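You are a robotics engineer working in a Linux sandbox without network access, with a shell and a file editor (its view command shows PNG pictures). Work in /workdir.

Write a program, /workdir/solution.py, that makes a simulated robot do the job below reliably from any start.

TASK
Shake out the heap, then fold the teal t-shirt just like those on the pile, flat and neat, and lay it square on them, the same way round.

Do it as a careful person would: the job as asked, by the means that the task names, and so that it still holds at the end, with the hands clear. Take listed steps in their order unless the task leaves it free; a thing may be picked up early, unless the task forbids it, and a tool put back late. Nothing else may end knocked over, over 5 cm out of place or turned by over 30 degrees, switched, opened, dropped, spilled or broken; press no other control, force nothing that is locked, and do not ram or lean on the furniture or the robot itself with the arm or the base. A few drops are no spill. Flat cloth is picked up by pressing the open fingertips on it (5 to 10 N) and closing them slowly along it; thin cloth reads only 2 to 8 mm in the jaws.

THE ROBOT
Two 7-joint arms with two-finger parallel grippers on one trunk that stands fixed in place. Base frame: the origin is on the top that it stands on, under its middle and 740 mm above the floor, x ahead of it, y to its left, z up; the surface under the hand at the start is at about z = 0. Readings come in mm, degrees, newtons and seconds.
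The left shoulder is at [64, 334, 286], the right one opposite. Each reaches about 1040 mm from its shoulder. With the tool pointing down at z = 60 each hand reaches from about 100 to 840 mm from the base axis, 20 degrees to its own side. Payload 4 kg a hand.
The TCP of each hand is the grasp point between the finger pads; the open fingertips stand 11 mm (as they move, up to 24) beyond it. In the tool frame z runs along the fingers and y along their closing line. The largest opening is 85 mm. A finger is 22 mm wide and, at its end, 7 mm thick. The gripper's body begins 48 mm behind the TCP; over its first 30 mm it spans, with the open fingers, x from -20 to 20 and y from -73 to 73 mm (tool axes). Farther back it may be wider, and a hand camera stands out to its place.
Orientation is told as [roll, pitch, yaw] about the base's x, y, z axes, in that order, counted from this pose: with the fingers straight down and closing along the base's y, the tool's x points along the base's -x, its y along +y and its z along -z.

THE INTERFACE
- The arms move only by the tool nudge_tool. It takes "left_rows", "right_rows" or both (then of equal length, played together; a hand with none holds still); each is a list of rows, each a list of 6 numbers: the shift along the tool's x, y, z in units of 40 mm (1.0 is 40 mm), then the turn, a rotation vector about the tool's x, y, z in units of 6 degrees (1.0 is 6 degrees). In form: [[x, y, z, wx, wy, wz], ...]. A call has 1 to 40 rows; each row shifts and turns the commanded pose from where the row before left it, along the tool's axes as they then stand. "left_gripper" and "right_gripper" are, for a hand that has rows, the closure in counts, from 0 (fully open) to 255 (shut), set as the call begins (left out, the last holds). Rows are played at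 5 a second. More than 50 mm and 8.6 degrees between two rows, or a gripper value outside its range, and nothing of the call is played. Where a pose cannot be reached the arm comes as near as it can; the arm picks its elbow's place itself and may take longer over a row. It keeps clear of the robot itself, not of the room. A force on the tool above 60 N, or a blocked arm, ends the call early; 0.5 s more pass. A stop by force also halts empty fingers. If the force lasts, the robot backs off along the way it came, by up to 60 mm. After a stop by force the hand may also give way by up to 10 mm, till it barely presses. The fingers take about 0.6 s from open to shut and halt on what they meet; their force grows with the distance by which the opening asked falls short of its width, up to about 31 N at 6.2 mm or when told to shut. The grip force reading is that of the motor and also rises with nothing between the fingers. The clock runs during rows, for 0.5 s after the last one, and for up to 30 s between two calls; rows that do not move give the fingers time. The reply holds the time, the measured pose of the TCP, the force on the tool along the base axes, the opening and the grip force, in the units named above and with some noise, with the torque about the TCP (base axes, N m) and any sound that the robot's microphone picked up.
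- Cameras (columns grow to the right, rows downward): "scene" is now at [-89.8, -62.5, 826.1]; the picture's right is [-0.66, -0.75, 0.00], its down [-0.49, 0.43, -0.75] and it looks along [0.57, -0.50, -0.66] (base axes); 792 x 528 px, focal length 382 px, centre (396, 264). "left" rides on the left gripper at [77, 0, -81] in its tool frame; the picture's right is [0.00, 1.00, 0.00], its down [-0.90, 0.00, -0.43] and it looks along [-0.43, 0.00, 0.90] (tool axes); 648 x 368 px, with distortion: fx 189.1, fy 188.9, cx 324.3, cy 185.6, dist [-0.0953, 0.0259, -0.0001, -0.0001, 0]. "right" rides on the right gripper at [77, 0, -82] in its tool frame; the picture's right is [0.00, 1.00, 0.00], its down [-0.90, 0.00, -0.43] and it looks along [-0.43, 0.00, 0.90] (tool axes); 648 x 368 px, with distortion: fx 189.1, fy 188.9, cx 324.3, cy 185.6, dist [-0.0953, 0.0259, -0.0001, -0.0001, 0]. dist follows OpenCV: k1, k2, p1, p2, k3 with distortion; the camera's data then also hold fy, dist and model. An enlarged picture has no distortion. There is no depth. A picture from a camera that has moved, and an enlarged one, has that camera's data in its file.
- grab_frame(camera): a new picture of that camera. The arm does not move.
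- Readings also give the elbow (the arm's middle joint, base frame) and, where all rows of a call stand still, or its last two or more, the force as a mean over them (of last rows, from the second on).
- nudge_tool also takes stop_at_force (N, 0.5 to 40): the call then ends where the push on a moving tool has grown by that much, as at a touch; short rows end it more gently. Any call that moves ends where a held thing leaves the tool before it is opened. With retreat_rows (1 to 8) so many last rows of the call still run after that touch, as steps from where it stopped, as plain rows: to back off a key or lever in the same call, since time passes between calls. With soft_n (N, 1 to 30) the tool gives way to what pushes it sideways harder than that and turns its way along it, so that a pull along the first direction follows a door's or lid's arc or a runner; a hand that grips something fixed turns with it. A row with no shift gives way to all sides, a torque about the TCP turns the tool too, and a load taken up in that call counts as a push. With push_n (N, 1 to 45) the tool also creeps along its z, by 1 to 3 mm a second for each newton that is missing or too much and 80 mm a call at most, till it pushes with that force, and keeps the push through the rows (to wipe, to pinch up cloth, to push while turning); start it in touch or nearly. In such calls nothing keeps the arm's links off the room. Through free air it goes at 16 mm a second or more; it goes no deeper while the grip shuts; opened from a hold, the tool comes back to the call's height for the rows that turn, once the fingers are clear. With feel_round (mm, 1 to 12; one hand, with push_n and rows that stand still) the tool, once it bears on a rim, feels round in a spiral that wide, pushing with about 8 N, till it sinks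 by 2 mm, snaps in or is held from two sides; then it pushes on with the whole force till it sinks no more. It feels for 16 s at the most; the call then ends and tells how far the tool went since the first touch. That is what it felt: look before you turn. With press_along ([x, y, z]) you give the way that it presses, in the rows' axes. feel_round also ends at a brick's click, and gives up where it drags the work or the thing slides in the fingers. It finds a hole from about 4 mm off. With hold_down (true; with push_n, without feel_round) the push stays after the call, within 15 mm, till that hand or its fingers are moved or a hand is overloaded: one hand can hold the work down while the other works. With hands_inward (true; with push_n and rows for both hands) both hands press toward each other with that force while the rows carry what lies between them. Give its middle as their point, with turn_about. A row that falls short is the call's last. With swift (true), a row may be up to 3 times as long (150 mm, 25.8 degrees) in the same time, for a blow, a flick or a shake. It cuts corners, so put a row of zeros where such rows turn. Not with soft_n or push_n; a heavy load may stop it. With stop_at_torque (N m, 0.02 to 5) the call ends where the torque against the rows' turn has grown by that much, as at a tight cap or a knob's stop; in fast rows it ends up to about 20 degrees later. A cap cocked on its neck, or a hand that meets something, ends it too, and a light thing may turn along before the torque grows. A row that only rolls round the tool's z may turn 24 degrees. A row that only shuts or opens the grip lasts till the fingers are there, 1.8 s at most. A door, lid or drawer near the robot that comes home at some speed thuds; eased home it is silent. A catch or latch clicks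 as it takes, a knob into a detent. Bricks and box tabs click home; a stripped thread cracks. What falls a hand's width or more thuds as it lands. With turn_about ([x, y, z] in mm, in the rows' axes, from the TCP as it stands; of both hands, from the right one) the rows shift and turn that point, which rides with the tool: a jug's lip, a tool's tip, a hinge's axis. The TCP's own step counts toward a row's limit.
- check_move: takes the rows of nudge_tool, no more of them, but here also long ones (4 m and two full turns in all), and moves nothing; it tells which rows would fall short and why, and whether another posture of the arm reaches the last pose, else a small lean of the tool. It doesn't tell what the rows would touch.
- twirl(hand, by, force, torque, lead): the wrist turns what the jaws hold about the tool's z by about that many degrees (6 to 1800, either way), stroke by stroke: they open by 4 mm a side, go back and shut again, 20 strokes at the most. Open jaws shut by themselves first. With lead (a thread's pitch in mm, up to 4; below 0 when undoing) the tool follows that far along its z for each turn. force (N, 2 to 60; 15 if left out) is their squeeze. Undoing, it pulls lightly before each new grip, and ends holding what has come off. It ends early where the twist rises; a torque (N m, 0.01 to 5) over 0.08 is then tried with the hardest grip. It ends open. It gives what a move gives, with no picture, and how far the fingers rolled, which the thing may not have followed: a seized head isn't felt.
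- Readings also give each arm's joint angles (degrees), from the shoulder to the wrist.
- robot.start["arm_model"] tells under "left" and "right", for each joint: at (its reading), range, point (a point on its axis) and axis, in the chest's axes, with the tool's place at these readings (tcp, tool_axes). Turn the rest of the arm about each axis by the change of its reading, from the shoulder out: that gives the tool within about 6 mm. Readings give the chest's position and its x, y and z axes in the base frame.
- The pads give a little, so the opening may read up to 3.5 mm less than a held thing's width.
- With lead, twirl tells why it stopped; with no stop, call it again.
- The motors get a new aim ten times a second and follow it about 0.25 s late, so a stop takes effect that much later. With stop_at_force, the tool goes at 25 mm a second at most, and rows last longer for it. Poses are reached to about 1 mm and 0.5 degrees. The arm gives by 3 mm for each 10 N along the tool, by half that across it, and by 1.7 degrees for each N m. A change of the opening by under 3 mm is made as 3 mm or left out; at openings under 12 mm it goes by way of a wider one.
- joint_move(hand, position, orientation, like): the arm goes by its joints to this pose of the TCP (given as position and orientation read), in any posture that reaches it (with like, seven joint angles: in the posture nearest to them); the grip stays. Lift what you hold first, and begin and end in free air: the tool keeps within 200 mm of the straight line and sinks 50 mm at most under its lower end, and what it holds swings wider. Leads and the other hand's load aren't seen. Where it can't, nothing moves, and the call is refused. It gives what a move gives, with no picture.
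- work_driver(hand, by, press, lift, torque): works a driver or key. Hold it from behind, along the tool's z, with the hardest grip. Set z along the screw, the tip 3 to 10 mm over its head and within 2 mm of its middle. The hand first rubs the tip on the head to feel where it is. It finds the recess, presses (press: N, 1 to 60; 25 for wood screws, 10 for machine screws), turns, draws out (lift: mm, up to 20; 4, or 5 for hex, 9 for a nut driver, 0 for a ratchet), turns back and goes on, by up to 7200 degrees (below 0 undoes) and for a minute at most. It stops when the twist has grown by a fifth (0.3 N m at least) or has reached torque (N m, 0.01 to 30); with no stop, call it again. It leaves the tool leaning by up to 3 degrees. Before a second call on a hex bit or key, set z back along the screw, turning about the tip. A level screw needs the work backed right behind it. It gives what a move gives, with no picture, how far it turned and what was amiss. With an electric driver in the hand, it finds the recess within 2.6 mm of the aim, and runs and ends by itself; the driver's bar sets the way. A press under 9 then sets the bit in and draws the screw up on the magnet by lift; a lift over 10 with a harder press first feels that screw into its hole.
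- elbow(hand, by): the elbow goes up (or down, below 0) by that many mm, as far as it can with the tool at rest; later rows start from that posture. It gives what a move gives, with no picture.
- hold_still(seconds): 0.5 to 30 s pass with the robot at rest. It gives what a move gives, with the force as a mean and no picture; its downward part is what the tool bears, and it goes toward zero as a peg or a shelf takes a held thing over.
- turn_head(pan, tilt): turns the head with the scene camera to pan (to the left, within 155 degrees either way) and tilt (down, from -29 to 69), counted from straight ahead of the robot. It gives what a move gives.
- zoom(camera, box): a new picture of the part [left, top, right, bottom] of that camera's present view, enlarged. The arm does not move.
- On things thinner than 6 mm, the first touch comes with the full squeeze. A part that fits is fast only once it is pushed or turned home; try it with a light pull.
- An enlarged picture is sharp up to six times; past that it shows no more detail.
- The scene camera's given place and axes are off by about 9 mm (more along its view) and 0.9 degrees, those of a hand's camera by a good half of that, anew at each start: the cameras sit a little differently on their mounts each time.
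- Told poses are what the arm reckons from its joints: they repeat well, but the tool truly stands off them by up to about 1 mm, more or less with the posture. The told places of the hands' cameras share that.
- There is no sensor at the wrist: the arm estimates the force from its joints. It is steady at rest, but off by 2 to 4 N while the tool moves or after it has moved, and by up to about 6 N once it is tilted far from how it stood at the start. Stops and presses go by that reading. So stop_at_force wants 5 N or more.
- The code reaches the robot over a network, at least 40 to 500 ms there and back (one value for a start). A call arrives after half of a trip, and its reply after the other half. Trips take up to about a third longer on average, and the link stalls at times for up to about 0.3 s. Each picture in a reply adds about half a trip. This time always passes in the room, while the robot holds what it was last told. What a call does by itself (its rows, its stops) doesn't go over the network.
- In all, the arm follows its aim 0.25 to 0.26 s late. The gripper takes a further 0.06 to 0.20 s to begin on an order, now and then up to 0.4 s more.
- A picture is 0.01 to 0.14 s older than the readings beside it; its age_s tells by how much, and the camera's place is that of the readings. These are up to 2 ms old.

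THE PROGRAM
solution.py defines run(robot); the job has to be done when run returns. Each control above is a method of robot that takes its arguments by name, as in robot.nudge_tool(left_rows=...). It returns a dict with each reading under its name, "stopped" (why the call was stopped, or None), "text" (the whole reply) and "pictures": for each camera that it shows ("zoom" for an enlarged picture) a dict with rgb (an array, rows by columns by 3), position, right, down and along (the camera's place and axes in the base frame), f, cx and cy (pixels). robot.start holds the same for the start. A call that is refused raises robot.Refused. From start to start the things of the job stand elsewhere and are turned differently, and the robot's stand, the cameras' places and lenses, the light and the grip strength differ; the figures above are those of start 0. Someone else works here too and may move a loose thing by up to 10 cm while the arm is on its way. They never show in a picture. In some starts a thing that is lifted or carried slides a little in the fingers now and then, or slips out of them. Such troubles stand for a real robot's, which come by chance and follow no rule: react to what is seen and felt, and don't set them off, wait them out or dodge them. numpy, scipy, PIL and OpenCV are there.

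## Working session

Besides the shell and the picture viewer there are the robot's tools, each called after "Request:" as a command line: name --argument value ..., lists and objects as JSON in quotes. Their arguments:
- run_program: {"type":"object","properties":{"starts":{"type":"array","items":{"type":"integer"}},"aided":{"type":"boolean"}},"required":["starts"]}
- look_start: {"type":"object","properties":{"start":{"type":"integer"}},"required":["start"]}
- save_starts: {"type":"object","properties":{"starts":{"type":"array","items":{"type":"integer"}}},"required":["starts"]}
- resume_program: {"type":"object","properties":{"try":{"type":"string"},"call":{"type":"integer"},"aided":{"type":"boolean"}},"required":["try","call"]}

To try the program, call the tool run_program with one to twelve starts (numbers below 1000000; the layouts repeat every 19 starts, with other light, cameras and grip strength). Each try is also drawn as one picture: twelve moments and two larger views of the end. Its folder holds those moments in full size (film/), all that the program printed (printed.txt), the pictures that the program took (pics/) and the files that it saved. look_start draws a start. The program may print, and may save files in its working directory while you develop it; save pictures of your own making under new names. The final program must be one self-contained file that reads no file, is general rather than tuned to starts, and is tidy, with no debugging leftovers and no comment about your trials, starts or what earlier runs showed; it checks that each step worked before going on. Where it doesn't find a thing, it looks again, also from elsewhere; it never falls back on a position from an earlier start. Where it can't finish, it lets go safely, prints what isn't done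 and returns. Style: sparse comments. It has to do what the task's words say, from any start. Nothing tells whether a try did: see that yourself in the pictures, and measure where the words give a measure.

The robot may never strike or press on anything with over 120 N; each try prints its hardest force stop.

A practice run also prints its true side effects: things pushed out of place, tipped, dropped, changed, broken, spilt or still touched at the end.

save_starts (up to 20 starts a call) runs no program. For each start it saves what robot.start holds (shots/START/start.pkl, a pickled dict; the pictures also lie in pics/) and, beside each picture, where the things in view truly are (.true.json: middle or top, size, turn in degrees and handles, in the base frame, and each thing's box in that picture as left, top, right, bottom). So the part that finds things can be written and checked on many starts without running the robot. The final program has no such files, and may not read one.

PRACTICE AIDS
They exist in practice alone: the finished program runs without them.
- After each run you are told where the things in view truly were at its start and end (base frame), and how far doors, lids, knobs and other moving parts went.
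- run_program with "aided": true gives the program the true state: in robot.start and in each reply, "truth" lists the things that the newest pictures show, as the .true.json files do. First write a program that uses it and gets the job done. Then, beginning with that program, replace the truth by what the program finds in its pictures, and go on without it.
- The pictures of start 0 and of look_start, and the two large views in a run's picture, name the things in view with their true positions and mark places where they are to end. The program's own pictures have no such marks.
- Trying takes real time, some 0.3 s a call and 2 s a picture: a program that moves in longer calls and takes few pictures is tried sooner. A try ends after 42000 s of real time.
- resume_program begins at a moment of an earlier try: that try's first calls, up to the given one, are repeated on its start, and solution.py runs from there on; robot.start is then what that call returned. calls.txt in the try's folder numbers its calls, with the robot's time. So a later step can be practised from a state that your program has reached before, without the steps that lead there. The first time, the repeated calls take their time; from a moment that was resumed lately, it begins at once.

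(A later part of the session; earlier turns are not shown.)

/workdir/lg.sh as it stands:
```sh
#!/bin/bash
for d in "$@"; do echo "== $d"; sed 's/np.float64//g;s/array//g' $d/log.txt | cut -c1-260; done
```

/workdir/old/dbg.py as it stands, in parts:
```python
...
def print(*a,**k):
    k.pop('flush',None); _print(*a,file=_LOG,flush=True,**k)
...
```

```bash
cd /workdir && cat src/b_plan.py; cat offl.py
```

```text
class Frame:
    """A place and a direction u on the table (or a batch of them); v runs to the left of u."""

    def __init__(self, origin, angle):
        self.origin, self.angle = np.asarray(origin, float), np.asarray(angle, float)

    def __getitem__(self, i):
        return Frame(self.origin[i], self.angle[i])

    def world(self, u, v):
        d = heading(self.angle)
        return self.origin + np.asarray(u)[..., None] * d + np.asarray(v)[..., None] * left_of(d)

    def local(self, xy):
        d, offset = heading(self.angle), xy[..., :2] - self.origin
        return np.stack([dot(offset, d), dot(offset, left_of(d))], -1)

    def moved(self, u=0.0, v=0.0, turn=0.0):
        return Frame(self.world(u, v), self.angle + turn)

    def key(self, u, v, z, *how):
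        """A key that holds an edge which runs along v."""
        return Key(at(self.world(u, v), z), self.angle + np.pi / 2, *how)


class Stack(Frame):
    """A folded shirt or a pile: the origin is the middle of the collar end, u points away from the fold."""

    def __init__(self, origin, angle, length, width, height):
        super().__init__(origin, angle)
        self.length, self.width, self.height = length, width, height
        self.middle, self.fold = self.world(-length / 2, 0), self.moved(-length)

    def distance(self, xy):
        d = np.abs(self.local(xy) + (self.length / 2, 0)) - (self.length / 2, self.width / 2)
        return norm(np.maximum(d, 0)) + np.minimum(d.max(-1), 0)


class Room:
    """The table top, the walls along it and the pile on it."""

    def __init__(self, middle, axes, half, walls):
        self.middle, self.axes, self.half, self.walls = middle, axes, half, walls
        self.pile = None

    def inside(self, xy):
        return (self.half - np.abs((xy[..., :2] - self.middle) @ self.axes.T)).min(-1)

    def from_wall(self, xy):
        d = np.full(xy.shape[:-1], 1e3)
        for normal, offset in self.walls:
            d = np.minimum(d, offset - xy[..., :2] @ normal)
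        return d

    def from_pile(self, xy):
        return np.full(xy.shape[:-1], 1e3) if self.pile is None else self.pile.distance(xy)


FINGER_TIP = 24.0
FINGER_HALF = 11.0
HAND_CAMERA, FREE_VIEW = np.array([77.0, 0.0, -81.0]), np.array([-0.14, 0.0, 0.99])
JOINT_WEIGHTS = np.array([1.5, 1.5, 1.0, 1.0, 0.6, 0.6, 0.5])
TUCKED = np.radians([[0, 0, 135, 0, 50], [0, 0, 132, 0, 55], [0, 0, 30, 90, 100], [0, 0, 30, -90, 100]])
WALL_MARGINS = np.array([12, 20, 28, 35, 28, 20] + [15] * 10)
SHY_RADII = Arm.RADII + np.float32([16, 12, 6] + [0] * 13)
PINCH, SET_DOWN, LOOSE, FREE = (12, 35, 9), (20, 50, 30), (45, 85, 60), (150, 85, 60)


def finger_offset(R):
    """From the TCP to where the shut fingertips touch, which is near their lowest corner."""
    tilt = R[..., 2, :1]
    return FINGER_TIP * R[..., 2] - FINGER_HALF * np.abs(tilt) * UP - 8 * np.clip(tilt / 0.3, -1, 1) * R[..., 0] * (1, 1, 0)


class Key:
    """A point of the fingertips' way, with the heading of the edge that they hold.

    play bounds the hand's turn, lean and roll there in degrees; without it the hand goes over from the keys around.
    With a twist, the lean is counted from the lean of the pinch plus that many degrees.
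    """

    def __init__(self, tip, yaw, play=None, speed=230.0, twist=np.nan):
        self.tip, self.yaw, self.play, self.speed, self.twist = np.asarray(tip, float), yaw, play, speed, twist


class Stroke:
    """Fingertip points with their attitudes, the lean of the pinch, and the joints' way through them."""

    def __init__(self, keys, angles, lean, way, cost, fault):
        self.keys, self.angles, self.lean, self.way, self.cost, self.fault = keys, angles, lean, way, cost, fault
        self.tips = np.array([k.tip for k in keys])


def steps(counts):
    """Weights of the keys along a way with counts[i] even steps from key i to key i + 1."""
    s = np.concatenate([[0.0]] + [i + np.arange(1, n + 1) / n for i, n in enumerate(counts)])
    return np.maximum(1 - np.abs(s[:, None] - np.arange(len(counts) + 1)), 0)


def knot_weights(keys):
    """Share of each key with play in the attitude at every key, and those plays."""
    knots = [i for i, k in enumerate(keys) if k.play is not None]
    weights = np.array([np.interp(range(len(keys)), knots, e) for e in np.eye(len(knots))]).T
    return weights, np.radians([keys[i].play for i in knots]), knots


class Search:
    """A population of attitudes for one hand's keys."""

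    SIZE, ELITE = 120, 10

    def __init__(self, planner, hand, keys, counts, partner, begin):
        self.planner, self.hand, self.keys, self.begin = planner, hand, keys, begin
        self.tips, self.yaws = np.array([k.tip for k in keys]), np.unwrap([k.yaw for k in keys])
        self.steps = steps(counts)
        self.blend, self.play, knots = knot_weights(keys)
        self.best, rng = None, planner.rng
        guess = planner.easy_lean(hand, self.tips[knots], self.yaws[knots], partner if partner is None else partner[knots])
        self.twists = np.radians([keys[i].twist for i in knots])
        self.tied = ~np.isnan(self.twists)
        guess[0, 1] = np.r_[guess[0, 1], (guess[:, 1] - self.twists)[self.tied]].mean()
        guess[self.tied, 1] = 0
        spread = rng.uniform(0.05, 0.6, (self.SIZE, 1, 1))
        self.x = np.clip(guess / np.maximum(self.play, 1e-6), -1, 1) + spread * rng.normal(size=(self.SIZE,) + self.play.shape)
        self.swivel, self.flips = rng.normal(0, 0.45, self.SIZE), rng.random((self.SIZE, 2)) < (0.5, 0.12)
        self.noise = 0.22

    def advance(self, others):
        arm, rng = self.planner.arms[self.hand], self.planner.rng
        self.x = self.x.clip(-1, 1)
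        offsets = self.x * self.play
        lean = offsets[:, :1, 1].copy()
        if self.begin:
            q, first, lean[:] = self.begin
            flipped = self.flips[:, 0] = abs(wrap(first[0] - self.yaws[0])) > np.pi / 2
            offsets[:, 0] = wrap(first[0] - self.yaws[0] - np.pi * flipped), *first[1:] * (-1 if flipped else 1)
        offsets[:, self.tied, 1] += lean + self.twists[self.tied]
        sign = np.where(self.flips[:, :1], -1.0, 1.0)
        angles = self.blend @ offsets
        angles = np.stack([angles[..., 0] + self.yaws + np.pi * self.flips[:, :1], sign * angles[..., 1], sign * angles[..., 2]], -1)
        R = attitude(self.steps @ angles)
        p = self.steps @ self.tips - finger_offset(R)
        q, short = (np.tile(q, (self.SIZE, 1)), np.zeros(self.SIZE)) if self.begin else arm.inverse(p[:, 0], R[:, 0], self.swivel, self.flips[:, 1])
        way, miss = arm.follow(q, p, R)
        fault, tight = self.planner.judge(self.hand, way, miss, others)
        fault[:, 0] = 0 if self.begin else fault[:, 0] + np.maximum(short - 2, 0) / 4
        local = 6 * fault + 2 * (fault > 0) + tight + 0.2 * way[..., 2] ** 2 + 0.08 * way[..., 4] ** 2
        own = (self.x ** 2 * np.sqrt(self.play)).sum(-1) * 0.4
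        cost = 0.5 * (local.max(-1) + local.mean(-1)) + own.mean(-1) + 0.05 * np.abs(np.diff(offsets, axis=1)).sum((-1, -2))
        order = np.argsort(cost)
        i = order[0]
        self.best = Stroke(self.keys, angles[i], lean[i, 0], way[i], cost[i], fault[i].max())
        self.balls = arm.balls(way[i])
        share = self.steps @ self.blend
        near = local @ (share / share.sum(0)) + own + 0.1 * cost[:, None]
        pick = rng.choice(order[:self.ELITE], self.SIZE)
        pick[0] = i
        mixed = np.argsort(near, 0)[rng.integers(0, self.ELITE, near.shape), np.arange(near.shape[1])]
        parents = np.where(np.arange(self.SIZE)[:, None] % 2, mixed, pick[:, None])
        noise = self.noise * rng.uniform(0.2, 1.6, self.SIZE) * (np.arange(self.SIZE) > 0)
        self.x = self.x[parents, np.arange(near.shape[1])] + noise[:, None, None] * rng.normal(size=self.x.shape)
        self.swivel = self.swivel[pick] + noise * rng.normal(size=self.SIZE)
        self.flips = self.flips[pick] ^ (rng.random(self.flips.shape) < noise[:, None] * (0.8, 0.2))
        self.noise = max(0.85 * self.noise, 0.05)


class Plan(dict):
    """The strokes of the hands that take part."""

    @property
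    def cost(self):
        return sum(s.cost for s in self.values())

    @property
    def fault(self):
        return max(s.fault for s in self.values())

    @property
    def size(self):
        return len(next(iter(self.values())).keys)

    def part(self, *ends):
        return Plan({h: Stroke(s.keys[slice(*ends)], s.angles[slice(*ends)], s.lean, s.way, s.cost, s.fault) for h, s in self.items()})


class Planner:
    def __init__(self, start):
        chest = np.array(start["chest position"], float)
        self.arms = {h: Arm(start["arm_model"][h], chest) for h in HANDS}
        self.room = None
        self.rng = np.random.default_rng(0)

    def from_robot(self, xy):
        """Distance on the table from the robot's three feet."""
        bases = [norm(xy[..., :2] - arm.shoulder[:2]) - 50 for arm in self.arms.values()]
        return np.min(bases + [segment_distance(xy[..., :2], *POST_FOOT) - 36], 0)

    def clearance(self, hand, balls):
        r = Arm.RADII
        free = [(segment_distance(balls, *POST) - r - 40).min(-1), (norm(balls - HEAD) - r - 140).min(-1)]
        for h, arm in self.arms.items():
            d = balls - arm.shoulder.astype(np.float32)
            d[..., 2] = np.maximum(d[..., 2], 0)
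            free.append((norm(d) - r - 62 - np.minimum(d[..., 2], 70) / 2.5)[..., 4 if h == hand else 0:].min(-1))
        free.append(gap_between(balls[..., 7:, :], balls[..., :3, :], r[7:], r[:3]))
        if self.room:
            floor = np.where(self.room.from_pile(balls) < r / 2, self.room.pile.height if self.room.pile else 0.0, 0.0)
            above = np.maximum(balls[..., 2] - floor, -self.room.inside(balls)) - r
            free += [above[..., :-1].min(-1), (self.room.from_wall(balls) - r - WALL_MARGINS).min(-1)]
            if self.room.pile:
                tip = balls[..., -1, :] + 0.6 * (balls[..., -1, :] - balls[..., 10, :])
                free.append(3 * np.maximum(self.room.from_pile(tip) - 40, tip[..., 2] - self.room.pile.height))
        return np.min(free, 0)

    def judge(self, hand, way, miss, others=None):
        """Fault (0 where the arm can be) and discomfort along joint ways (..., n, 7)."""
        arm = self.arms[hand]
        balls = arm.balls(way)
        slack, free = arm.slack(way), self.clearance(hand, balls)
        if others is not None:
            gap = gap_between(balls, others, SHY_RADII, SHY_RADII)
            free = np.minimum(free, gap - np.where(np.arange(gap.shape[-1]) == 0, 13, 6))
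        straight = np.degrees(np.abs(way[..., 3]))
        jump = np.degrees(np.abs(np.diff(way, axis=-2, prepend=way[..., :1, :])).max(-1))
        fault = (np.maximum(1.5 - slack, 0) + np.maximum(-free, 0) / 4 + np.maximum(miss - 15, 0) / 4
                 + np.maximum(14 - straight, 0) / 2 + np.maximum(jump - 45, 0) / 4)
        return fault, np.minimum(excess(10 - slack, 10) + excess(25 - free, 25) + excess(32 - straight, 20), 4)

    def easy_lean(self, hand, tips, yaws, partner):
        """Turn, lean and roll that bring the wrist to where the arm is at ease."""
        offset = tips[:, :2] - self.arms[hand].shoulder[:2]
        r, height = norm(offset), tips[:, 2] + 334 - self.arms[hand].shoulder[2]
        lean = np.radians(np.arange(0, 91, 5))[:, None]
        fits = np.hypot(r - 334 * np.sin(lean), height - 334 * (1 - np.cos(lean))) < 670 + 40 * np.sin(lean)
        inward = np.where(fits.any(0), np.sin(lean[fits.argmax(0), 0]), 1) - np.maximum(310 - r, 0) / 334
        shift = -inward[:, None] * unit(offset)
        if partner is not None:
            apart = tips[:, :2] - partner[:, :2]
            shift = shift + unit(apart) * np.maximum(230 - norm(apart), 0)[:, None] / 668
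        d = heading(yaws)
        return np.arcsin(np.stack([0 * r, dot(shift, d), -dot(shift, left_of(d))], -1).clip(-1, 1))

    def solve(self, goals, begin=None, still=None, rounds=5):
        """Attitudes for the keys of one or both hands. begin: their joints, attitudes and pinch leans now; still: balls to keep off."""
        tips = {h: np.array([k.tip for k in keys]) for h, keys in goals.items()}
        turns = [np.abs(np.diff(np.unwrap([k.yaw for k in keys]))) * 170 for keys in goals.values()]
        counts = np.ceil(np.max([norm(np.diff(t, axis=0)) for t in tips.values()] + turns, 0) / 60).astype(int).clip(2)
        searches = {h: Search(self, h, keys, counts, tips.get(OTHER[h]), begin and begin[h]) for h, keys in goals.items()}
        for turn in range(4 * rounds):
            for h, search in searches.items():
                other = searches.get(OTHER[h])
                search.advance(other.balls if other and other.best else still)
            plan = Plan({h: s.best for h, s in searches.items()})
            if (turn >= rounds - 1 and plan.fault == 0) or (turn >= 2 and plan.fault > min(60 / turn, 250 / turn ** 2)):
                break
        return plan

    def foresee(self, plan, joints=None, still=None):
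        """The fault of a plan in fine steps, begun at these joints or at its own."""
        ways = {}
        for h, s in plan.items():
            along = steps([8] * (len(s.keys) - 1))
            R = attitude(along @ s.angles)
            ways[h] = self.arms[h].follow(joints[h] if joints else s.way[0], along @ s.tips - finger_offset(R), R)
        balls = {h: self.arms[h].balls(way) for h, (way, _) in ways.items()}
        return max(self.judge(h, *ways[h], balls.get(OTHER[h], still))[0][1:].max() for h in plan)

    def strain(self, goals):
        """A quick guess at how hard batches of keys are to reach."""
        total, lines = 0.0, []
        for h, keys in goals.items():
            along = steps([2] * (len(keys) - 1))
            blend, play, _ = knot_weights(keys)
            play = np.degrees(along @ blend @ play)
            tips = along @ np.stack(np.broadcast_arrays(*[k.tip for k in keys]), -2)
            yaws = np.stack(np.broadcast_arrays(*[k.yaw for k in keys]), -1) @ along.T
            xy, shoulder = tips[..., :2], self.arms[h].shoulder[:2]
            r, way = norm(xy - shoulder), bearing(xy - shoulder)
            give = np.hypot(play[:, 1] * np.cos(way - yaws), play[:, 2] * np.sin(way - yaws))
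            post = np.stack([-0.21 * (tips[..., 2] + 300), 0 * r], -1)
            cost = (excess(np.hypot(r, tips[..., 2] + 48) - 670, 50 + 3.5 * give) + excess(310 - r, 50 + 2.5 * give)
                    + excess(140 - segment_distance(xy, post, 0 * post), 40 + give) + excess(130 - segment_distance(post, shoulder, xy), 110)
                    + excess(190 - norm(xy - self.arms[OTHER[h]].shoulder[:2]), 70) + excess(110 - self.room.from_wall(xy), 50)
                    + excess(np.degrees(np.abs(np.unwrap(way))) - 165, 25))
            total = total + cost.max(-1)
            lines.append((xy, shoulder, xy - 150 * unit(xy - shoulder)))
        if len(lines) == 2:
            apart = np.minimum(*[segment_distance(a[0], b[1], b[2]) for a, b in (lines, lines[::-1])])
            crossed = np.all([dot(left_of(a[0] - a[1]), b[0] - a[1]) * dot(left_of(a[0] - a[1]), b[1] - a[1]) < 0 for a, b in (lines, lines[::-1])], 0)
            total = total + excess(170 - np.where(crossed, -apart, apart), 110).max(-1)
        return total

    def route(self, hand, q, goal, others, floor=150.0):
        """Postures that lead from joints q to goal through free air, or None."""
        arm, along, best = self.arms[hand], steps([12] * 3), None
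        ends = arm.forward(np.stack([q, goal]))[0]
        vias = (q + np.array([[1], [2]]) / 3 * (goal - q))[None]
        for size, spread in ((1, 0.0), (60, 0.3), (200, 0.6), (80, 0.3), (80, 0.15), (80, 0.1), (80, 0.05)):
            vias = np.tile(vias, (size, 1, 1))
            spread = spread * self.rng.uniform(0.2, 1.2, (size, 1, 1))
            if size > 100:
                vias[60:] = q + self.rng.uniform((-0.1, 0.8), (0.2, 1.1), (size - 60, 2))[..., None] * (goal - q)
                vias[60:, :, 1:6], spread[60:] = self.rng.choice(TUCKED, (size - 60, 1)), spread[60:] ** 2 / 6
            noise = self.rng.normal(size=(size, 1, 7)) + 0.6 * self.rng.normal(size=(size, 2, 7))
            vias = np.clip(vias + spread * noise, arm.low + 0.1, arm.high - 0.1)
            way = along @ np.concatenate([np.tile(q, (size, 1, 1)), vias, np.tile(goal, (size, 1, 1))], 1)
            fault, tight = (c[:, 2:-1].max(-1) for c in self.judge(hand, way, 0, others))
            p = arm.forward(way)[0]
            lowest = np.minimum(floor, np.min([e[2] + 0.7 * norm(p - e) for e in ends], 0) - 3)
            fault = fault + np.maximum(np.maximum(lowest - p[..., 2], p[..., 2] - 1200), 0).max(-1) / 4
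            cost = 10 * fault + 3 * (fault > 0) + tight + 0.3 * norm(np.diff(way, axis=1)).sum(-1)
            i = cost.argmin()
            if best is None or cost[i] < best[0]:
                best = cost[i], fault[i], tight[i], way[i], p[i], vias[i:i + 1]
            _, fault, tight, way, p, vias = best
            if fault == 0 and tight < 1:
                break
        if fault > 0.5:
            return None
        stops = [0]
        for j in range(2, len(way)):
            i = stops[-1]
            bowed = np.abs(way[i:j + 1] - np.linspace(way[i], way[j], j - i + 1)).max() > 0.02
            if bowed or segment_distance(p[i:j], p[i], p[j]).max() > 70 or p[i:j, 2].min() < min(p[i, 2], p[j, 2]) - 20:
                stops.append(j - 1)
        return way[stops[1:] + [-1]]

    def postures(self, hand, p, angles):
        """Joints for a batch of tool poses, with their balls and their cost."""
        arm = self.arms[hand]
        q, miss = arm.inverse(p, attitude(angles), self.rng.normal(0, 0.3, len(p)))
        fault, tight = self.judge(hand, q[:, None], 5 * miss[:, None])
        return q, arm.balls(q), (50 * (fault > 0) + fault + 2 * tight)[:, 0] + 0.3 * (q[:, 2] ** 2 + q[:, 4] ** 2) + excess(np.abs(q[:, 6]) - 2, 1)

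    def aside(self, hand, q, others, sight=None, must=False):
        """A posture near q that keeps off the balls others and out of a sight (eye, points)."""
        n, arm = 500, self.arms[hand]
        p = at(arm.shoulder[:2] + heading(self.rng.uniform(-3, 3, n)) * self.rng.uniform(280, 480, (n, 1)), self.rng.uniform(230, 480, n))
        options, balls, cost = self.postures(hand, p, self.rng.normal(0, (9, 0.15, 0.15), (n, 3)))
        if not must and arm.forward(q)[0][2] > 90:
            options, balls, cost = np.vstack([options, q]), np.vstack([balls, arm.balls(q)[None]]), np.r_[cost, 0]
        cost = cost + 0.5 * norm((options - q) * JOINT_WEIGHTS) + 3 * excess(60 - gap_between(balls[:, None], others).min(-1), 40)
        if sight:
            cost = cost + 30 * hidden(balls, Arm.RADII + 35, *sight)
        return options[cost.argmin()]

    def viewpoint(self, hand, q, points):
        """Cost and posture for a look from above at the points with the hand's camera, and the camera's place."""
        n, target = 700, points.mean(0)
        angles = self.rng.normal(0, (9, 0.17, 0.17), (n, 3))
        R = attitude(angles)
        ray, far = R @ FREE_VIEW, self.rng.uniform(520, 640, n)
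        eye = target - far[:, None] * ray
        options, balls, cost = self.postures(hand, eye - R @ HAND_CAMERA, angles)
        fixed = fixed_balls(self.arms)
        across = (points - eye[:, None]) @ R
        cut = (np.abs(np.arctan2(-across[..., 0], across[..., 2]) - 0.14) > 0.46).mean(-1)
        covered = hidden(balls[:, :7], Arm.RADII[:7] + 20, eye, points) + hidden(fixed[:, :3], fixed[:, 3], eye, points) + cut
        cost = cost + 30 * covered + (norm(ray[:, :2]) / 0.2) ** 2 + 0.3 * norm((options - q) * JOINT_WEIGHTS)
        i = cost.argmin()
        return cost[i], options[i], eye[i]


def fixed_balls(arms):
    """Balls (x, y, z, radius) that cover the post and the arms' bases."""
    balls = [np.r_[POST[0] + t * (POST[1] - POST[0]), 32] for t in np.linspace(0, 0.8, 18)]
    balls += [np.r_[x, 0, 10, 42] for x in (-55, -15, 25, 50)]
    return np.array(balls + [np.r_[arm.shoulder[:2], z, 58] for arm in arms.values() for z in np.linspace(0, 230, 7)])


def hidden(balls, radii, eye, points):
    """Share of the points that the balls hide from the eye."""
    d = segment_distance(balls[..., :, None, :], eye[..., None, None, :], points)
    return (d < radii[:, None]).any(-2).mean(-1)
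import glob,json,pickle,time,os
def log(*a): print(*a)
for f in sorted(glob.glob('/workdir/src/[a-y]_*.py')): exec(compile(open(f).read(),f,'exec'))
np.set_printoptions(precision=1,suppress=True,linewidth=170)
def loadpic(path):
    p=json.load(open(path[:-4]+'.json')); p['rgb']=cv2.imread(path)[:,:,::-1].copy(); return p
def startof(i): return pickle.load(open(f'/workdir/shots/{i%19}/start.pkl','rb'))
def show(im): return np.ascontiguousarray(np.clip(im,0,255).astype('u1')[::-1,::-1,::-1])
def pix(grid,xy): 
    i=grid.n-1-grid.index(np.asarray(xy,float)); return np.round(i[...,::-1]).astype(np.int32)
def tile(ims,cols,out='v/a.png'):
    ims=list(ims)
    while len(ims)%cols: ims.append(ims[0]*0)
    cv2.imwrite(out,np.vstack([np.hstack(ims[i:i+cols]) for i in range(0,len(ims),cols)]))
def layout(i):
    i%=19
    P=Planner(startof(i)); P.room=Room(*pickle.load(open('/workdir/rooms.pkl','rb'))[i])
    x,y,a=pickle.load(open('/workdir/piles.pkl','rb'))[0][i]; a=np.radians(a)
    P.room.pile=Stack(np.array([x,y])+107.5*heading(a),a,215,175,42)
    return P
def base_map(P,g):
    r=P.room
    im=np.zeros((g.n,g.n,3))+40
    im[r.inside(g.xy)>0]=(170,130,90); im[r.from_wall(g.xy)<0]=(120,120,120)
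    im[P.from_robot(g.xy)<0]=(0,0,0); im[r.from_pile(g.xy)<0]=(0,120,130)
    if r.pile: im[norm(g.xy-r.pile.origin)<20]=(255,0,0)
    return show(im)
def draw_arms(im,g,P,qs):
    B=[(b,r,h) for h,q in qs.items() for b,r in zip(P.arms[h].balls(q),Arm.RADII)]
    for b,r,h in sorted(B,key=lambda t:t[0][2]):
        c=int(80+b[2]/4); col=(c,c//3,c//3) if h=='left' else (c//3,c//3,c)
        cv2.circle(im,tuple(pix(g,b[:2]).tolist()),int(r/g.cell),col,-1); cv2.circle(im,tuple(pix(g,b[:2]).tolist()),int(r/g.cell),(0,0,0),1)
    return im
def loadlook(f):
    L=pickle.load(open(f,'rb')); room=Room(*L['room'][0])
    if L['room'][1]: room.pile=Stack(*L['room'][1])
    v=View(L['pic'],L['cam'],L['mounts'],L['balls'])
    s=Sight(v,L['wood'],room,L['mid'],L['z'],L['mid'] if L['pile'] else None)
    t=[t for t in L['truth'] or [] if t['name']=='teal t-shirt']
    s.truth=t[0] if t else None; s.L=L; s.room=room
    return s
def lookim(s,reach=300,size=380,label='',marks=True):
    g=Grid(s.middle,reach,2*reach/size); rgb,_=s.view.top(g,s.z)
    im=show(rgb*min(2.2,95/np.median(s.rgb[s.mask].mean(-1))))
    if marks:
        if s.truth:
            for k,c in enumerate(s.truth['own_corners']+[s.truth['neck']]): cv2.circle(im,tuple(pix(g,c[:2]).tolist()),3,((0,0,255),(0,0,255),(0,255,255),(0,255,255),(255,0,255))[k],-1)
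        for p in pix(g,s.outline[::6]): 
            if 0<=p[0]<g.n and 0<=p[1]<g.n: im[p[1],p[0]]=(255,255,255)
    cv2.putText(im,label,(3,14),0,0.5,(0,255,255),1)
    return im,g
```

```bash
cd /workdir && grep -nE "refused|travel" runs/041_start232/log.txt | cut -c1-260 | head -14; echo; grep -B2 -A3 "> fold_hem" runs/041_start232/log.txt | cut -c1-250; echo ---- 229; grep -E "refused" runs/041_start229/log.txt | cut -c1-250 | head -3; grep -E "short|stopped" runs/041_start2{29,33,37,39,44}/log.txt | sed 's/np.float64//g;s/array//g' | cut -c10-420
```

```text
30: 1259   travel left True off 10 [ 14.   1. -11.  81.  11. 102. -93.] [ 23.   1.  -1.  81.  10. 102. -93.]
123: 5010   travel left True off 13 [-29.  -3.  -1.  84.  -9. 101. 108.] [-42.  -2. -13.  83. -10. 101. 109.]
152: 5617   refused joint_move it found no way there; nothing moved
153: 5617   refused joint_move it found no way there; nothing moved
154: 5617   travel right False off 21 [  59.   24.   11.   92.  -44.   44. -108.] [ 75.  40.   6.  98. -65.  30. -94.]
155: 5628   refused joint_move it found no way there; nothing moved
156: 5629   refused joint_move it found no way there; nothing moved
157: 5629   travel right False off 22 [  59.   24.   11.   92.  -43.   44. -108.] [ 75.  40.   6.  98. -65.  30. -94.]
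158: 5631   refused joint_move it found no way there; nothing moved
159: 5631   refused joint_move it found no way there; nothing moved
160: 5631   travel right False off 57 [  62.   10.   -7.   85.   -8.   82. -115.] [ 75.  40.   6.  98. -65.  30. -94.]
161: 5639   refused joint_move it found no way there; nothing moved
162: 5639   refused joint_move it found no way there; nothing moved
163: 5639   travel right False off 57 [  62.   10.   -7.   85.   -8.   82. -115.] [ 75.  40.   6.  98. -65.  30. -94.]

 5611 look 19 call 269 left mid [342.8 359.3] area 71468 ink 0 blind 0.07 eye [350. 374. 584.] top 43.0 open 0.49
 5611 side -1 line [73.8 93. ] got [79.3 91.3] moves 1
 5611 > fold_hem
 5611 strip 433.36299037716094 166.37457061151838 5.3839210020506965 11.412668981115559 sides [np.float64(70.15680221390569), np.float64(73.56269740001305)] end 377.63797838936927
 5612  perform at call 269 t 733 cost 1.2 l [134. 417.   0.]>[499. 405.  22.] a[178. -35.  -2.] r [131. 312.   0.]>[496. 300.  22.] a[ 12. -35.   9.]
 5617   refused joint_move it found no way there; nothing moved
---- 229
14843   refused joint_move it found no way there; nothing moved
14844   refused joint_move it found no way there; nothing moved
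14870   refused joint_move it found no way there; nothing moved
start229/log.txt: 4028   stopped 171 nudge_tool stopped in row 3 (right hand): the held thing left the tool; the commanded pose is now the measured one
start229/log.txt: 4028   short 171 [('right', ([-0., -0., -4.])), ('left', ([ 1.,  2., -3.]))] [('right', [450.7, -402.1, 142.2], [116.2, -57.5, 97.3, 105.3, 48.0, 73.4, 83.7], [-0.1, -0.6, 1.3], 'free 87'), ('left', [404.6, -295.4, 143.1], [69.8, 50.4, 19.3, 63.6, -20.2, 49.4, -164.4], [0.6, 0.2, -0.8], 'free 174')] gap 32
start229/log.txt: 9735   short 445 [('left', ([ 58., 167., 134.])), ('right', ([ 48., 140., 105.]))] [('left', [141.0, -324.7, 165.4], [63.0, 56.2, -19.3, 51.6, -12.3, 72.5, -45.5], [-2.5, -1.3, -1.1], 'free 11'), ('right', [441.9, -471.1, 138.5], [-59.5, 39.6, -55.1, 104.2, 31.4, 57.1, 156.3], [-1.4, 0.8, -1.9], 'free 114')] gap 70
start229/log.txt:14175   short 635 [('right', ([-352.,  127., -323.])), ('left', ([-529., -158., -338.]))] [('right', [349.8, -239.7, 136.1], [-8.5, 20.7, -8.4, 123.5, -22.1, 46.2, 16.5], [-3.1, -1.9, 1.8], 'free 157'), ('left', [112.0, -267.3, 121.2], [65.8, 57.1, 14.0, 87.0, -79.5, 77.8, -22.4], [-4.6, -3.2, -4.0], 'free 21')] gap 21
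start229/log.txt:14482   short 652 [('right', ([-212.,  359., -289.])), ('left', ([-501.,   79., -325.]))] [('right', [341.5, -247.8, 156.5], [-49.0, 33.3, -51.0, 120.1, -6.5, 50.1, -5.8], [-2.8, -3.2, 0.7], 'free 164'), ('left', [107.4, -266.6, 119.4], [49.2, 60.8, -17.1, 79.5, -53.7, 64.2, -35.7], [-3.5, -3.5, -1.3], 'free 17')] gap 8
start229/log.txt:15157   short 725 [('right', ([ 374.,   13., -265.])), ('left', ([ -98., -230., -311.]))] [('right', [376.4, -231.7, 228.0], [4.0, 2.5, -4.2, 121.8, -12.8, 47.0, 2.0], [-2.0, -1.6, 1.9], 'free 181'), ('left', [110.9, -265.7, 185.2], [50.0, 45.2, -17.1, 91.6, -57.4, 51.7, -37.9], [-4.0, -3.2, -2.5], 'free 20')] gap 36
start229/log.txt:16203   short 774 [('left', ([ 60., 150., 122.])), ('right', ([ 52., 141.,  99.]))] [('left', [141.8, -338.2, 153.9], [65.6, 60.8, -7.0, 44.8, -28.8, 79.4, -48.9], [-1.0, -0.8, -3.0], 'free 14'), ('right', [443.8, -473.1, 132.0], [-33.9, 36.0, -34.8, 101.5, 35.5, 63.2, 137.7], [-1.5, -3.6, 0.4], 'free 158')] gap 60
start233/log.txt:11886   short 600 [('right', ([-5.,  1., 15.]))] [('right', [-592.8, -286.6, 40.0], [167.9, 64.0, -16.2, 51.4, 10.5, 67.0, -34.5], [3.8, 0.8, 20.4], 'free 70')] gap 268
start233/log.txt:11996   stopped 602 nudge_tool stopped in row 3 (right hand): the held thing left the tool; the commanded pose is now the measured one
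start233/log.txt:11996   short 602 [('right', ([  2.,   0., -15.]))] [('right', [-590.3, -286.3, 129.9], [167.9, 59.1, -17.3, 44.9, 9.5, 79.1, -34.3], [0.8, -1.2, 2.1], 'free 69')] gap 264
start237/log.txt: 8189   stopped 367 nudge_tool stopped in row 7 (left hand): the held thing left the tool; the commanded pose is now the measured one
start237/log.txt: 8189   short 367 [('right', ([  99., -314.,  271.])), ('left', ([ 105., -325.,  272.]))] [('right', [269.9, 164.2, 300.2], [53.6, 25.2, -10.9, 77.7, -6.6, 67.4, -44.7], [-0.3, 0.9, 0.3], 'free 148'), ('left', [554.0, 263.5, 303.2], [-16.2, 37.8, -38.9, 62.2, 12.4, 92.8, -37.4], [-0.5, -1.2, 0.5], 'free 246')] gap 136
start239/log.txt:  646   stopped 49 nudge_tool stopped in row 1 (right hand): the held thing left the tool; the commanded pose is now the measured one
start239/log.txt:  646   short 49 [('right', ([1., 1., 1.])), ('left', ([-0., -2.,  1.]))] [('right', [364.1, -549.5, 27.0], [-33.6, 36.1, 6.6, 121.2, -17.7, 23.0, -127.2], [1.0, 1.2, 1.9], 'free 63'), ('left', [494.7, -113.0, 26.6], [39.3, 58.5, -10.3, 65.4, 7.1, 56.2, 128.0], [-0.9, -0.7, 2.0], 'free 63')] gap 330
start244/log.txt: 4696   short 213 [('right', ([-3.,  1., 16.]))] [('right', [-195.6, -252.8, 39.8], [154.2, 31.3, -16.6, 134.4, 30.8, 23.3, -103.5], [1.1, 0.6, 49.5], 'free 73')] gap 371
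start244/log.txt: 4822   stopped 215 nudge_tool stopped in row 3 (right hand): the held thing left the tool; the commanded pose is now the measured one
start244/log.txt: 4822   short 215 [('right', ([  2.,  -1., -17.]))] [('right', [-193.1, -253.6, 127.5], [143.2, 17.8, -29.0, 128.8, 17.2, 42.2, -89.8], [0.7, 0.4, -0.2], 'free 68')] gap 386
```

```bash
cd /workdir && head -24 runs/041_start242/log.txt | sed 's/np.float64//g;s/array//g' | cut -c1-250; for d in runs/041_*; do echo $d $(grep -m1 " sites " $d/log.txt | cut -c1-220); done; cat src/a_kin.py
```

```text
   56 look 1 call 16 left mid [-182.1  183.5] area 36332 ink 5784 blind 0.00 eye [-167.  153.  602.] top 112.0 open 0.21
   68 look 2 call 22 right mid [350.4 -63.4] area 25412 ink 480 blind 0.00 eye [360. -90. 575.] top 112.0 open 0.21
  255 look 3 call 36 left mid [-178.5  189.1] area 35912 ink 5756 blind 0.00 eye [-182.  164.  540.] top 112.0 open 0.21
  268 look 4 call 41 right mid [353.6 -61.6] area 28320 ink 76 blind 0.00 eye [341. -42. 591.] top 112.0 open 0.21
  268 sites [(8.3, -399.0, -165.0, 174), (9.5, -432.0, -142.0, 151), (10.8, -459.0, -90.0, 127)] pile 214.45577427539783 173.51798588914488
  268 > trail
  275 < trail False 8s
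  275 > stretch
  275 < stretch False 0s
  275 > trail
  281 < trail False 6s
  281 > stretch
  281 < stretch False 0s
  281 > trail
  287 < trail False 6s
  287 > stretch
  287 < stretch False 0s
  287 > trail
  293 < trail False 6s
  293 > stretch
  293 < stretch False 0s
  293 > trail
  300 < trail False 7s
  300 > stretch
runs/041_start228 228 sites [(3.6, 545.0, -351.0, 16), (4.9, 516.0, -363.0, -168), (5.3, 648.0, -275.0, 37), (5.7, 542.0, -350.0, -144), (6.7, 413.0, -353.0, -178)] pile 214.51114712743316 173.76765332872122
runs/041_start229 224 sites [(10.1, 389.0, -303.0, 11), (10.8, 397.0, -356.0, -151), (14.6, 303.0, -411.0, -14)] pile 215.62062116532402 175.30475105458294
runs/041_start230 129 sites [(1.4, 326.0, -38.0, -12), (2.8, 333.0, -89.0, 114), (2.9, 343.0, -36.0, 10), (3.0, 306.0, -83.0, 48), (3.0, 311.0, -107.0, -37)] pile 213.73911586467142 173.06560405848165
runs/041_start232 222 sites [(6.7, 352.0, 351.0, 0), (8.2, 359.0, 356.0, 180), (9.4, 341.0, 454.0, 10), (11.0, 339.0, 497.0, -185)] pile 214.5440011824763 174.89584246396822
runs/041_start233 288 sites [(8.6, -406.0, -102.0, 165), (8.7, -363.0, -116.0, -165), (9.8, -415.0, -94.0, 140), (11.0, -501.0, -85.0, -189), (12.3, -520.0, -124.0, 135)] pile 215.0009499321529 173.4917339496967
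runs/041_start234 190 sites [(2.7, 436.0, -275.0, 16), (3.7, 522.0, -325.0, 40), (4.3, 472.0, -379.0, 4), (4.5, 464.0, -322.0, -172), (5.8, 501.0, -334.0, -149)] pile 213.60780756168373 174.09193546089855
runs/041_start236 266 sites [(9.6, 275.0, 118.0, 105), (10.5, 275.0, 90.0, 13), (10.9, 289.0, 6.0, 180)] pile 212.7658678803386 173.93111833040234
runs/041_start237 245 sites [(6.8, 350.0, 352.0, 0), (8.6, 355.0, 358.0, -179), (11.7, 337.0, 497.0, -189)] pile 215.73821913124894 175.25264574563835
runs/041_start239 218 sites [(3.5, 419.0, -314.0, 8), (5.5, 492.0, -269.0, 34), (8.4, 348.0, -413.0, -14), (8.9, 488.0, -274.0, -127), (8.9, 387.0, -381.0, 182)] pile 214.40270482457487 174.15555553270298
runs/041_start241 206 sites [(2.9, 545.0, -320.0, 23), (4.7, 497.0, -359.0, 0), (5.3, 650.0, -257.0, 31), (6.2, 535.0, -354.0, -153), (6.6, 510.0, -423.0, 25)] pile 213.57786995369477 173.6519738492895
runs/041_start242 268 sites [(8.3, -399.0, -165.0, 174), (9.5, -432.0, -142.0, 151), (10.8, -459.0, -90.0, 127)] pile 214.45577427539783 173.51798588914488
runs/041_start244 261 sites [(8.3, -401.0, -165.0, 174), (8.7, -426.0, -137.0, 151), (10.1, -354.0, -142.0, -163), (10.6, -447.0, -104.0, 128), (10.9, -501.0, -94.0, -187)] pile 214.8792248822574 173.6471122441506
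import contextlib
import itertools
import math

import cv2
import numpy as np
from scipy import ndimage, optimize
from scipy.spatial.transform import Rotation

HANDS = ("left", "right")
OTHER = {"left": "right", "right": "left"}
UP = np.array([0.0, 0.0, 1.0])
TOOL_DOWN = np.diag([-1.0, 1.0, -1.0])
POST = np.array([[0.0, 0.0, 0.0], [-160.0, 0.0, 760.0]])
HEAD = np.array([-160.0, 0.0, 830.0])
POST_FOOT = np.array([[-65.0, 0.0], [50.0, 0.0]])


class Failed(Exception):
    """The job cannot go on."""


class Lost(Failed):
    """What was looked for is nowhere to be seen."""


class Spoilt(Exception):
    """The shirt has to be spread out anew."""


def norm(v):
    v = np.asarray(v)
    return np.sqrt(np.einsum("...i,...i->...", v, v))


def cross(a, b):
    return a[..., [1, 2, 0]] * b[..., [2, 0, 1]] - a[..., [2, 0, 1]] * b[..., [1, 2, 0]]


def dot(a, b):
    return (a * b).sum(-1)


def excess(value, scale):
    return (np.maximum(value, 0) / scale) ** 2


def unit(v):
    v = np.asarray(v, float)
    return v / np.maximum(norm(v), 1e-9)[..., None]


def heading(a):
    return np.stack([np.cos(a), np.sin(a)], -1)


def bearing(v):
    return np.arctan2(v[..., 1], v[..., 0])


def left_of(v):
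    return np.stack([-v[..., 1], v[..., 0]], -1)


def wrap(a):
    return (a + np.pi) % (2 * np.pi) - np.pi


def at(xy, z):
    xy = np.asarray(xy, float)[..., :2]
    return np.concatenate([xy, np.broadcast_to(z, xy.shape[:-1])[..., None]], -1)


def spin(axis, a):
    a = np.asarray(a, float)
    i, j = (axis + 1) % 3, (axis + 2) % 3
    R = np.zeros(a.shape + (3, 3))
    R[..., axis, axis] = 1
    R[..., i, i] = R[..., j, j] = np.cos(a)
    R[..., j, i] = np.sin(a)
    R[..., i, j] = -R[..., j, i]
    return R


def attitude(a):
    """Tool axes from (yaw, lean about the closing line, lean across it)."""
    a = np.asarray(a, float)
    return spin(2, a[..., 0]) @ spin(1, a[..., 1]) @ spin(0, a[..., 2]) @ TOOL_DOWN


def attitude_of(R):
    M = R @ TOOL_DOWN
    a = np.array([math.atan2(M[1, 0], M[0, 0]), -math.asin(np.clip(M[2, 0], -1, 1)), math.atan2(M[2, 1], M[2, 2])])
    return a


def rotvec(R):
    return Rotation.from_matrix(R.reshape(-1, 3, 3)).as_rotvec().reshape(R.shape[:-2] + (3,))


def rotmat(w):
    return Rotation.from_rotvec(w.reshape(-1, 3)).as_matrix().reshape(w.shape[:-1] + (3, 3))


def segment_distance(p, a, b):
    p, b = p - a, b - a
    t = np.clip(np.einsum("...i,...i->...", p, b) / np.maximum(dot(b, b), 1e-9), 0, 1)
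    return norm(p - t[..., None] * b)


class Arm:
    """Kinematics of one arm; every method takes batches."""

    LINK_BALLS = [(1, 3, 0.3, 55), (1, 3, 0.55, 50), (1, 3, 0.8, 55), (1, 3, 1.0, 72),
                  (3, 5, 0.35, 50), (3, 5, 0.7, 50), (3, 5, 1.0, 66)]
    TOOL_BALLS = [(0, 0, -230, 48), (0, 0, -165, 48), (55, 0, -160, 35), (0, 0, -105, 42), (77, 25, -88, 22),
                  (77, -25, -88, 22), (0, 42, -62, 24), (0, -42, -62, 24), (0, 0, -25, 20)]
    RADII = np.array([b[3] for b in LINK_BALLS + TOOL_BALLS], np.float32)

    def __init__(self, model, chest):
        R, t, points, axes = np.eye(3), np.zeros(3), [], []
        for p, a, q in zip(np.array(model["point"]) + chest, unit(model["axis"]), np.radians(model["at"])):
            points.append(R @ p + t)
            axes.append(R @ a)
            back = rotmat(-q * a)
            t, R = t + R @ (p - back @ p), R @ back
        self.points = np.array(points)
        self.axis = np.abs(axes).argmax(1)
        self.sign = np.sign(np.array(axes)[range(7), self.axis])
        self.tcp = R @ (np.array(model["tcp"]) + chest) + t
        self.axes = np.round(R @ np.array(model["tool_axes"]).T)
        self.low, self.high = np.radians(model["range"]).T
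        self.shoulder = np.r_[self.points[0, :2], self.points[1, 2]]
        self.upper, self.fore = np.diff(self.points[[1, 3, 5], 2])
        self.hand = self.tcp[2] - self.points[5, 2]

    def forward(self, q):
        """TCP, tool axes, and the joints' places and axes."""
        steps = np.diff(np.vstack([self.points, self.tcp]), axis=0)
        cos, sin = np.cos(q)[..., None], np.sin(self.sign * q)[..., None]
        frame = [np.broadcast_to(e, q.shape[:-1] + (3,)) for e in np.eye(3)]
        p = np.broadcast_to(self.points[0], q.shape[:-1] + (3,))
        joints, axes = [], []
        for k, axis in enumerate(self.axis):
            joints.append(p)
            axes.append(frame[axis] * self.sign[k])
            i, j, c, s = (axis + 1) % 3, (axis + 2) % 3, cos[..., k, :], sin[..., k, :]
            frame[i], frame[j] = c * frame[i] + s * frame[j], c * frame[j] - s * frame[i]
            p = p + sum(e * step for e, step in zip(frame, steps[k]) if abs(step) > 0.3)
        return p, np.stack(frame, -1) @ self.axes, np.stack(joints, -2), np.stack(axes, -2)

    def inverse(self, p, R, swivel, flip=False, rounds=3):
        """Joint angles for a pose, with the third joint at swivel, and by how much they miss it."""
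        goal = p - self.hand * R[..., 2] - self.shoulder
        swivel = np.broadcast_to(swivel, goal.shape[:-1])
        aim = goal
        for _ in range(rounds):
            bend = np.arccos(np.clip((norm(aim) ** 2 - self.upper ** 2 - self.fore ** 2) / (2 * self.upper * self.fore), -1, 1))
            a, b = self.fore * np.sin(bend) * np.cos(swivel), self.fore * np.sin(bend) * np.sin(swivel)
            r = np.sqrt(np.maximum(aim[..., 0] ** 2 + aim[..., 1] ** 2 - b * b, 0))
            lift = np.arctan2(r, aim[..., 2]) - np.arctan2(a, self.upper + self.fore * np.cos(bend))
            turn = wrap(bearing(aim) - np.arctan2(b, r))
            fore = spin(2, turn) @ spin(1, lift) @ spin(2, swivel) @ spin(1, bend)
            M = np.swapaxes(fore, -1, -2) @ R @ self.axes.T
            side = np.where((M[..., 0, 2] < 0) != flip, -1.0, 1.0)
            q = np.stack([turn, lift, swivel, bend, np.arctan2(side * M[..., 1, 2], side * M[..., 0, 2]),
                          side * np.arccos(np.clip(M[..., 2, 2], -1, 1)),
                          np.arctan2(side * M[..., 2, 1], -side * M[..., 2, 0])], -1) * self.sign
            miss = p - self.forward(q)[0]
            aim = aim + miss
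        return q, norm(miss)

    def follow(self, q, p, R):
        """The joints' way along poses (..., n, 3): the robot takes the least joint motion."""
        way = []
        for k in range(p.shape[-2]):
            here, frame, joints, axes = self.forward(q)
            turn = 0.5 * cross(np.swapaxes(frame, -1, -2), np.swapaxes(R[..., k, :, :], -1, -2)).sum(-2)
            e = np.concatenate([(p[..., k, :] - here) / 400, turn], -1)
            J = np.concatenate([cross(axes, here[..., None, :] - joints) / 400, axes], -1)
            step = J @ np.linalg.solve(np.swapaxes(J, -1, -2) @ J + 5e-4 * np.eye(6), e[..., None])
            q = q + np.clip(step[..., 0], -0.5, 0.5)
            way.append(q)
        way = np.stack(way, -2)
        return way, norm(self.forward(way)[0] - p)

    def balls(self, q):
        p, R, joints, _ = self.forward(q)
        links = [joints[..., a, :] * (1 - t) + joints[..., b, :] * t for a, b, t, _ in self.LINK_BALLS]
        tool = p[..., None, :] + np.array(self.TOOL_BALLS, float)[:, :3] @ np.swapaxes(R, -1, -2)
        return np.concatenate([np.stack(links, -2), tool], -2).astype(np.float32)

    def slack(self, q):
        return np.degrees(np.minimum(q - self.low, self.high - q).min(-1))


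def gap_between(a, b, radii_a=Arm.RADII, radii_b=Arm.RADII):
    square = dot(a, a)[..., :, None] + dot(b, b)[..., None, :] - 2 * a @ np.swapaxes(b, -1, -2)
    return (np.sqrt(np.abs(square)) - radii_a[:, None] - radii_b).min((-1, -2))
```

```bash
cd /workdir && OMP_NUM_THREADS=1 python3 rd.py runs/041_start{228,230,233,237,242,244} && python3 -c "
import cv2;print(cv2.imread('v/a.png').shape)"
```

```text
(1750, 2000, 3)
```

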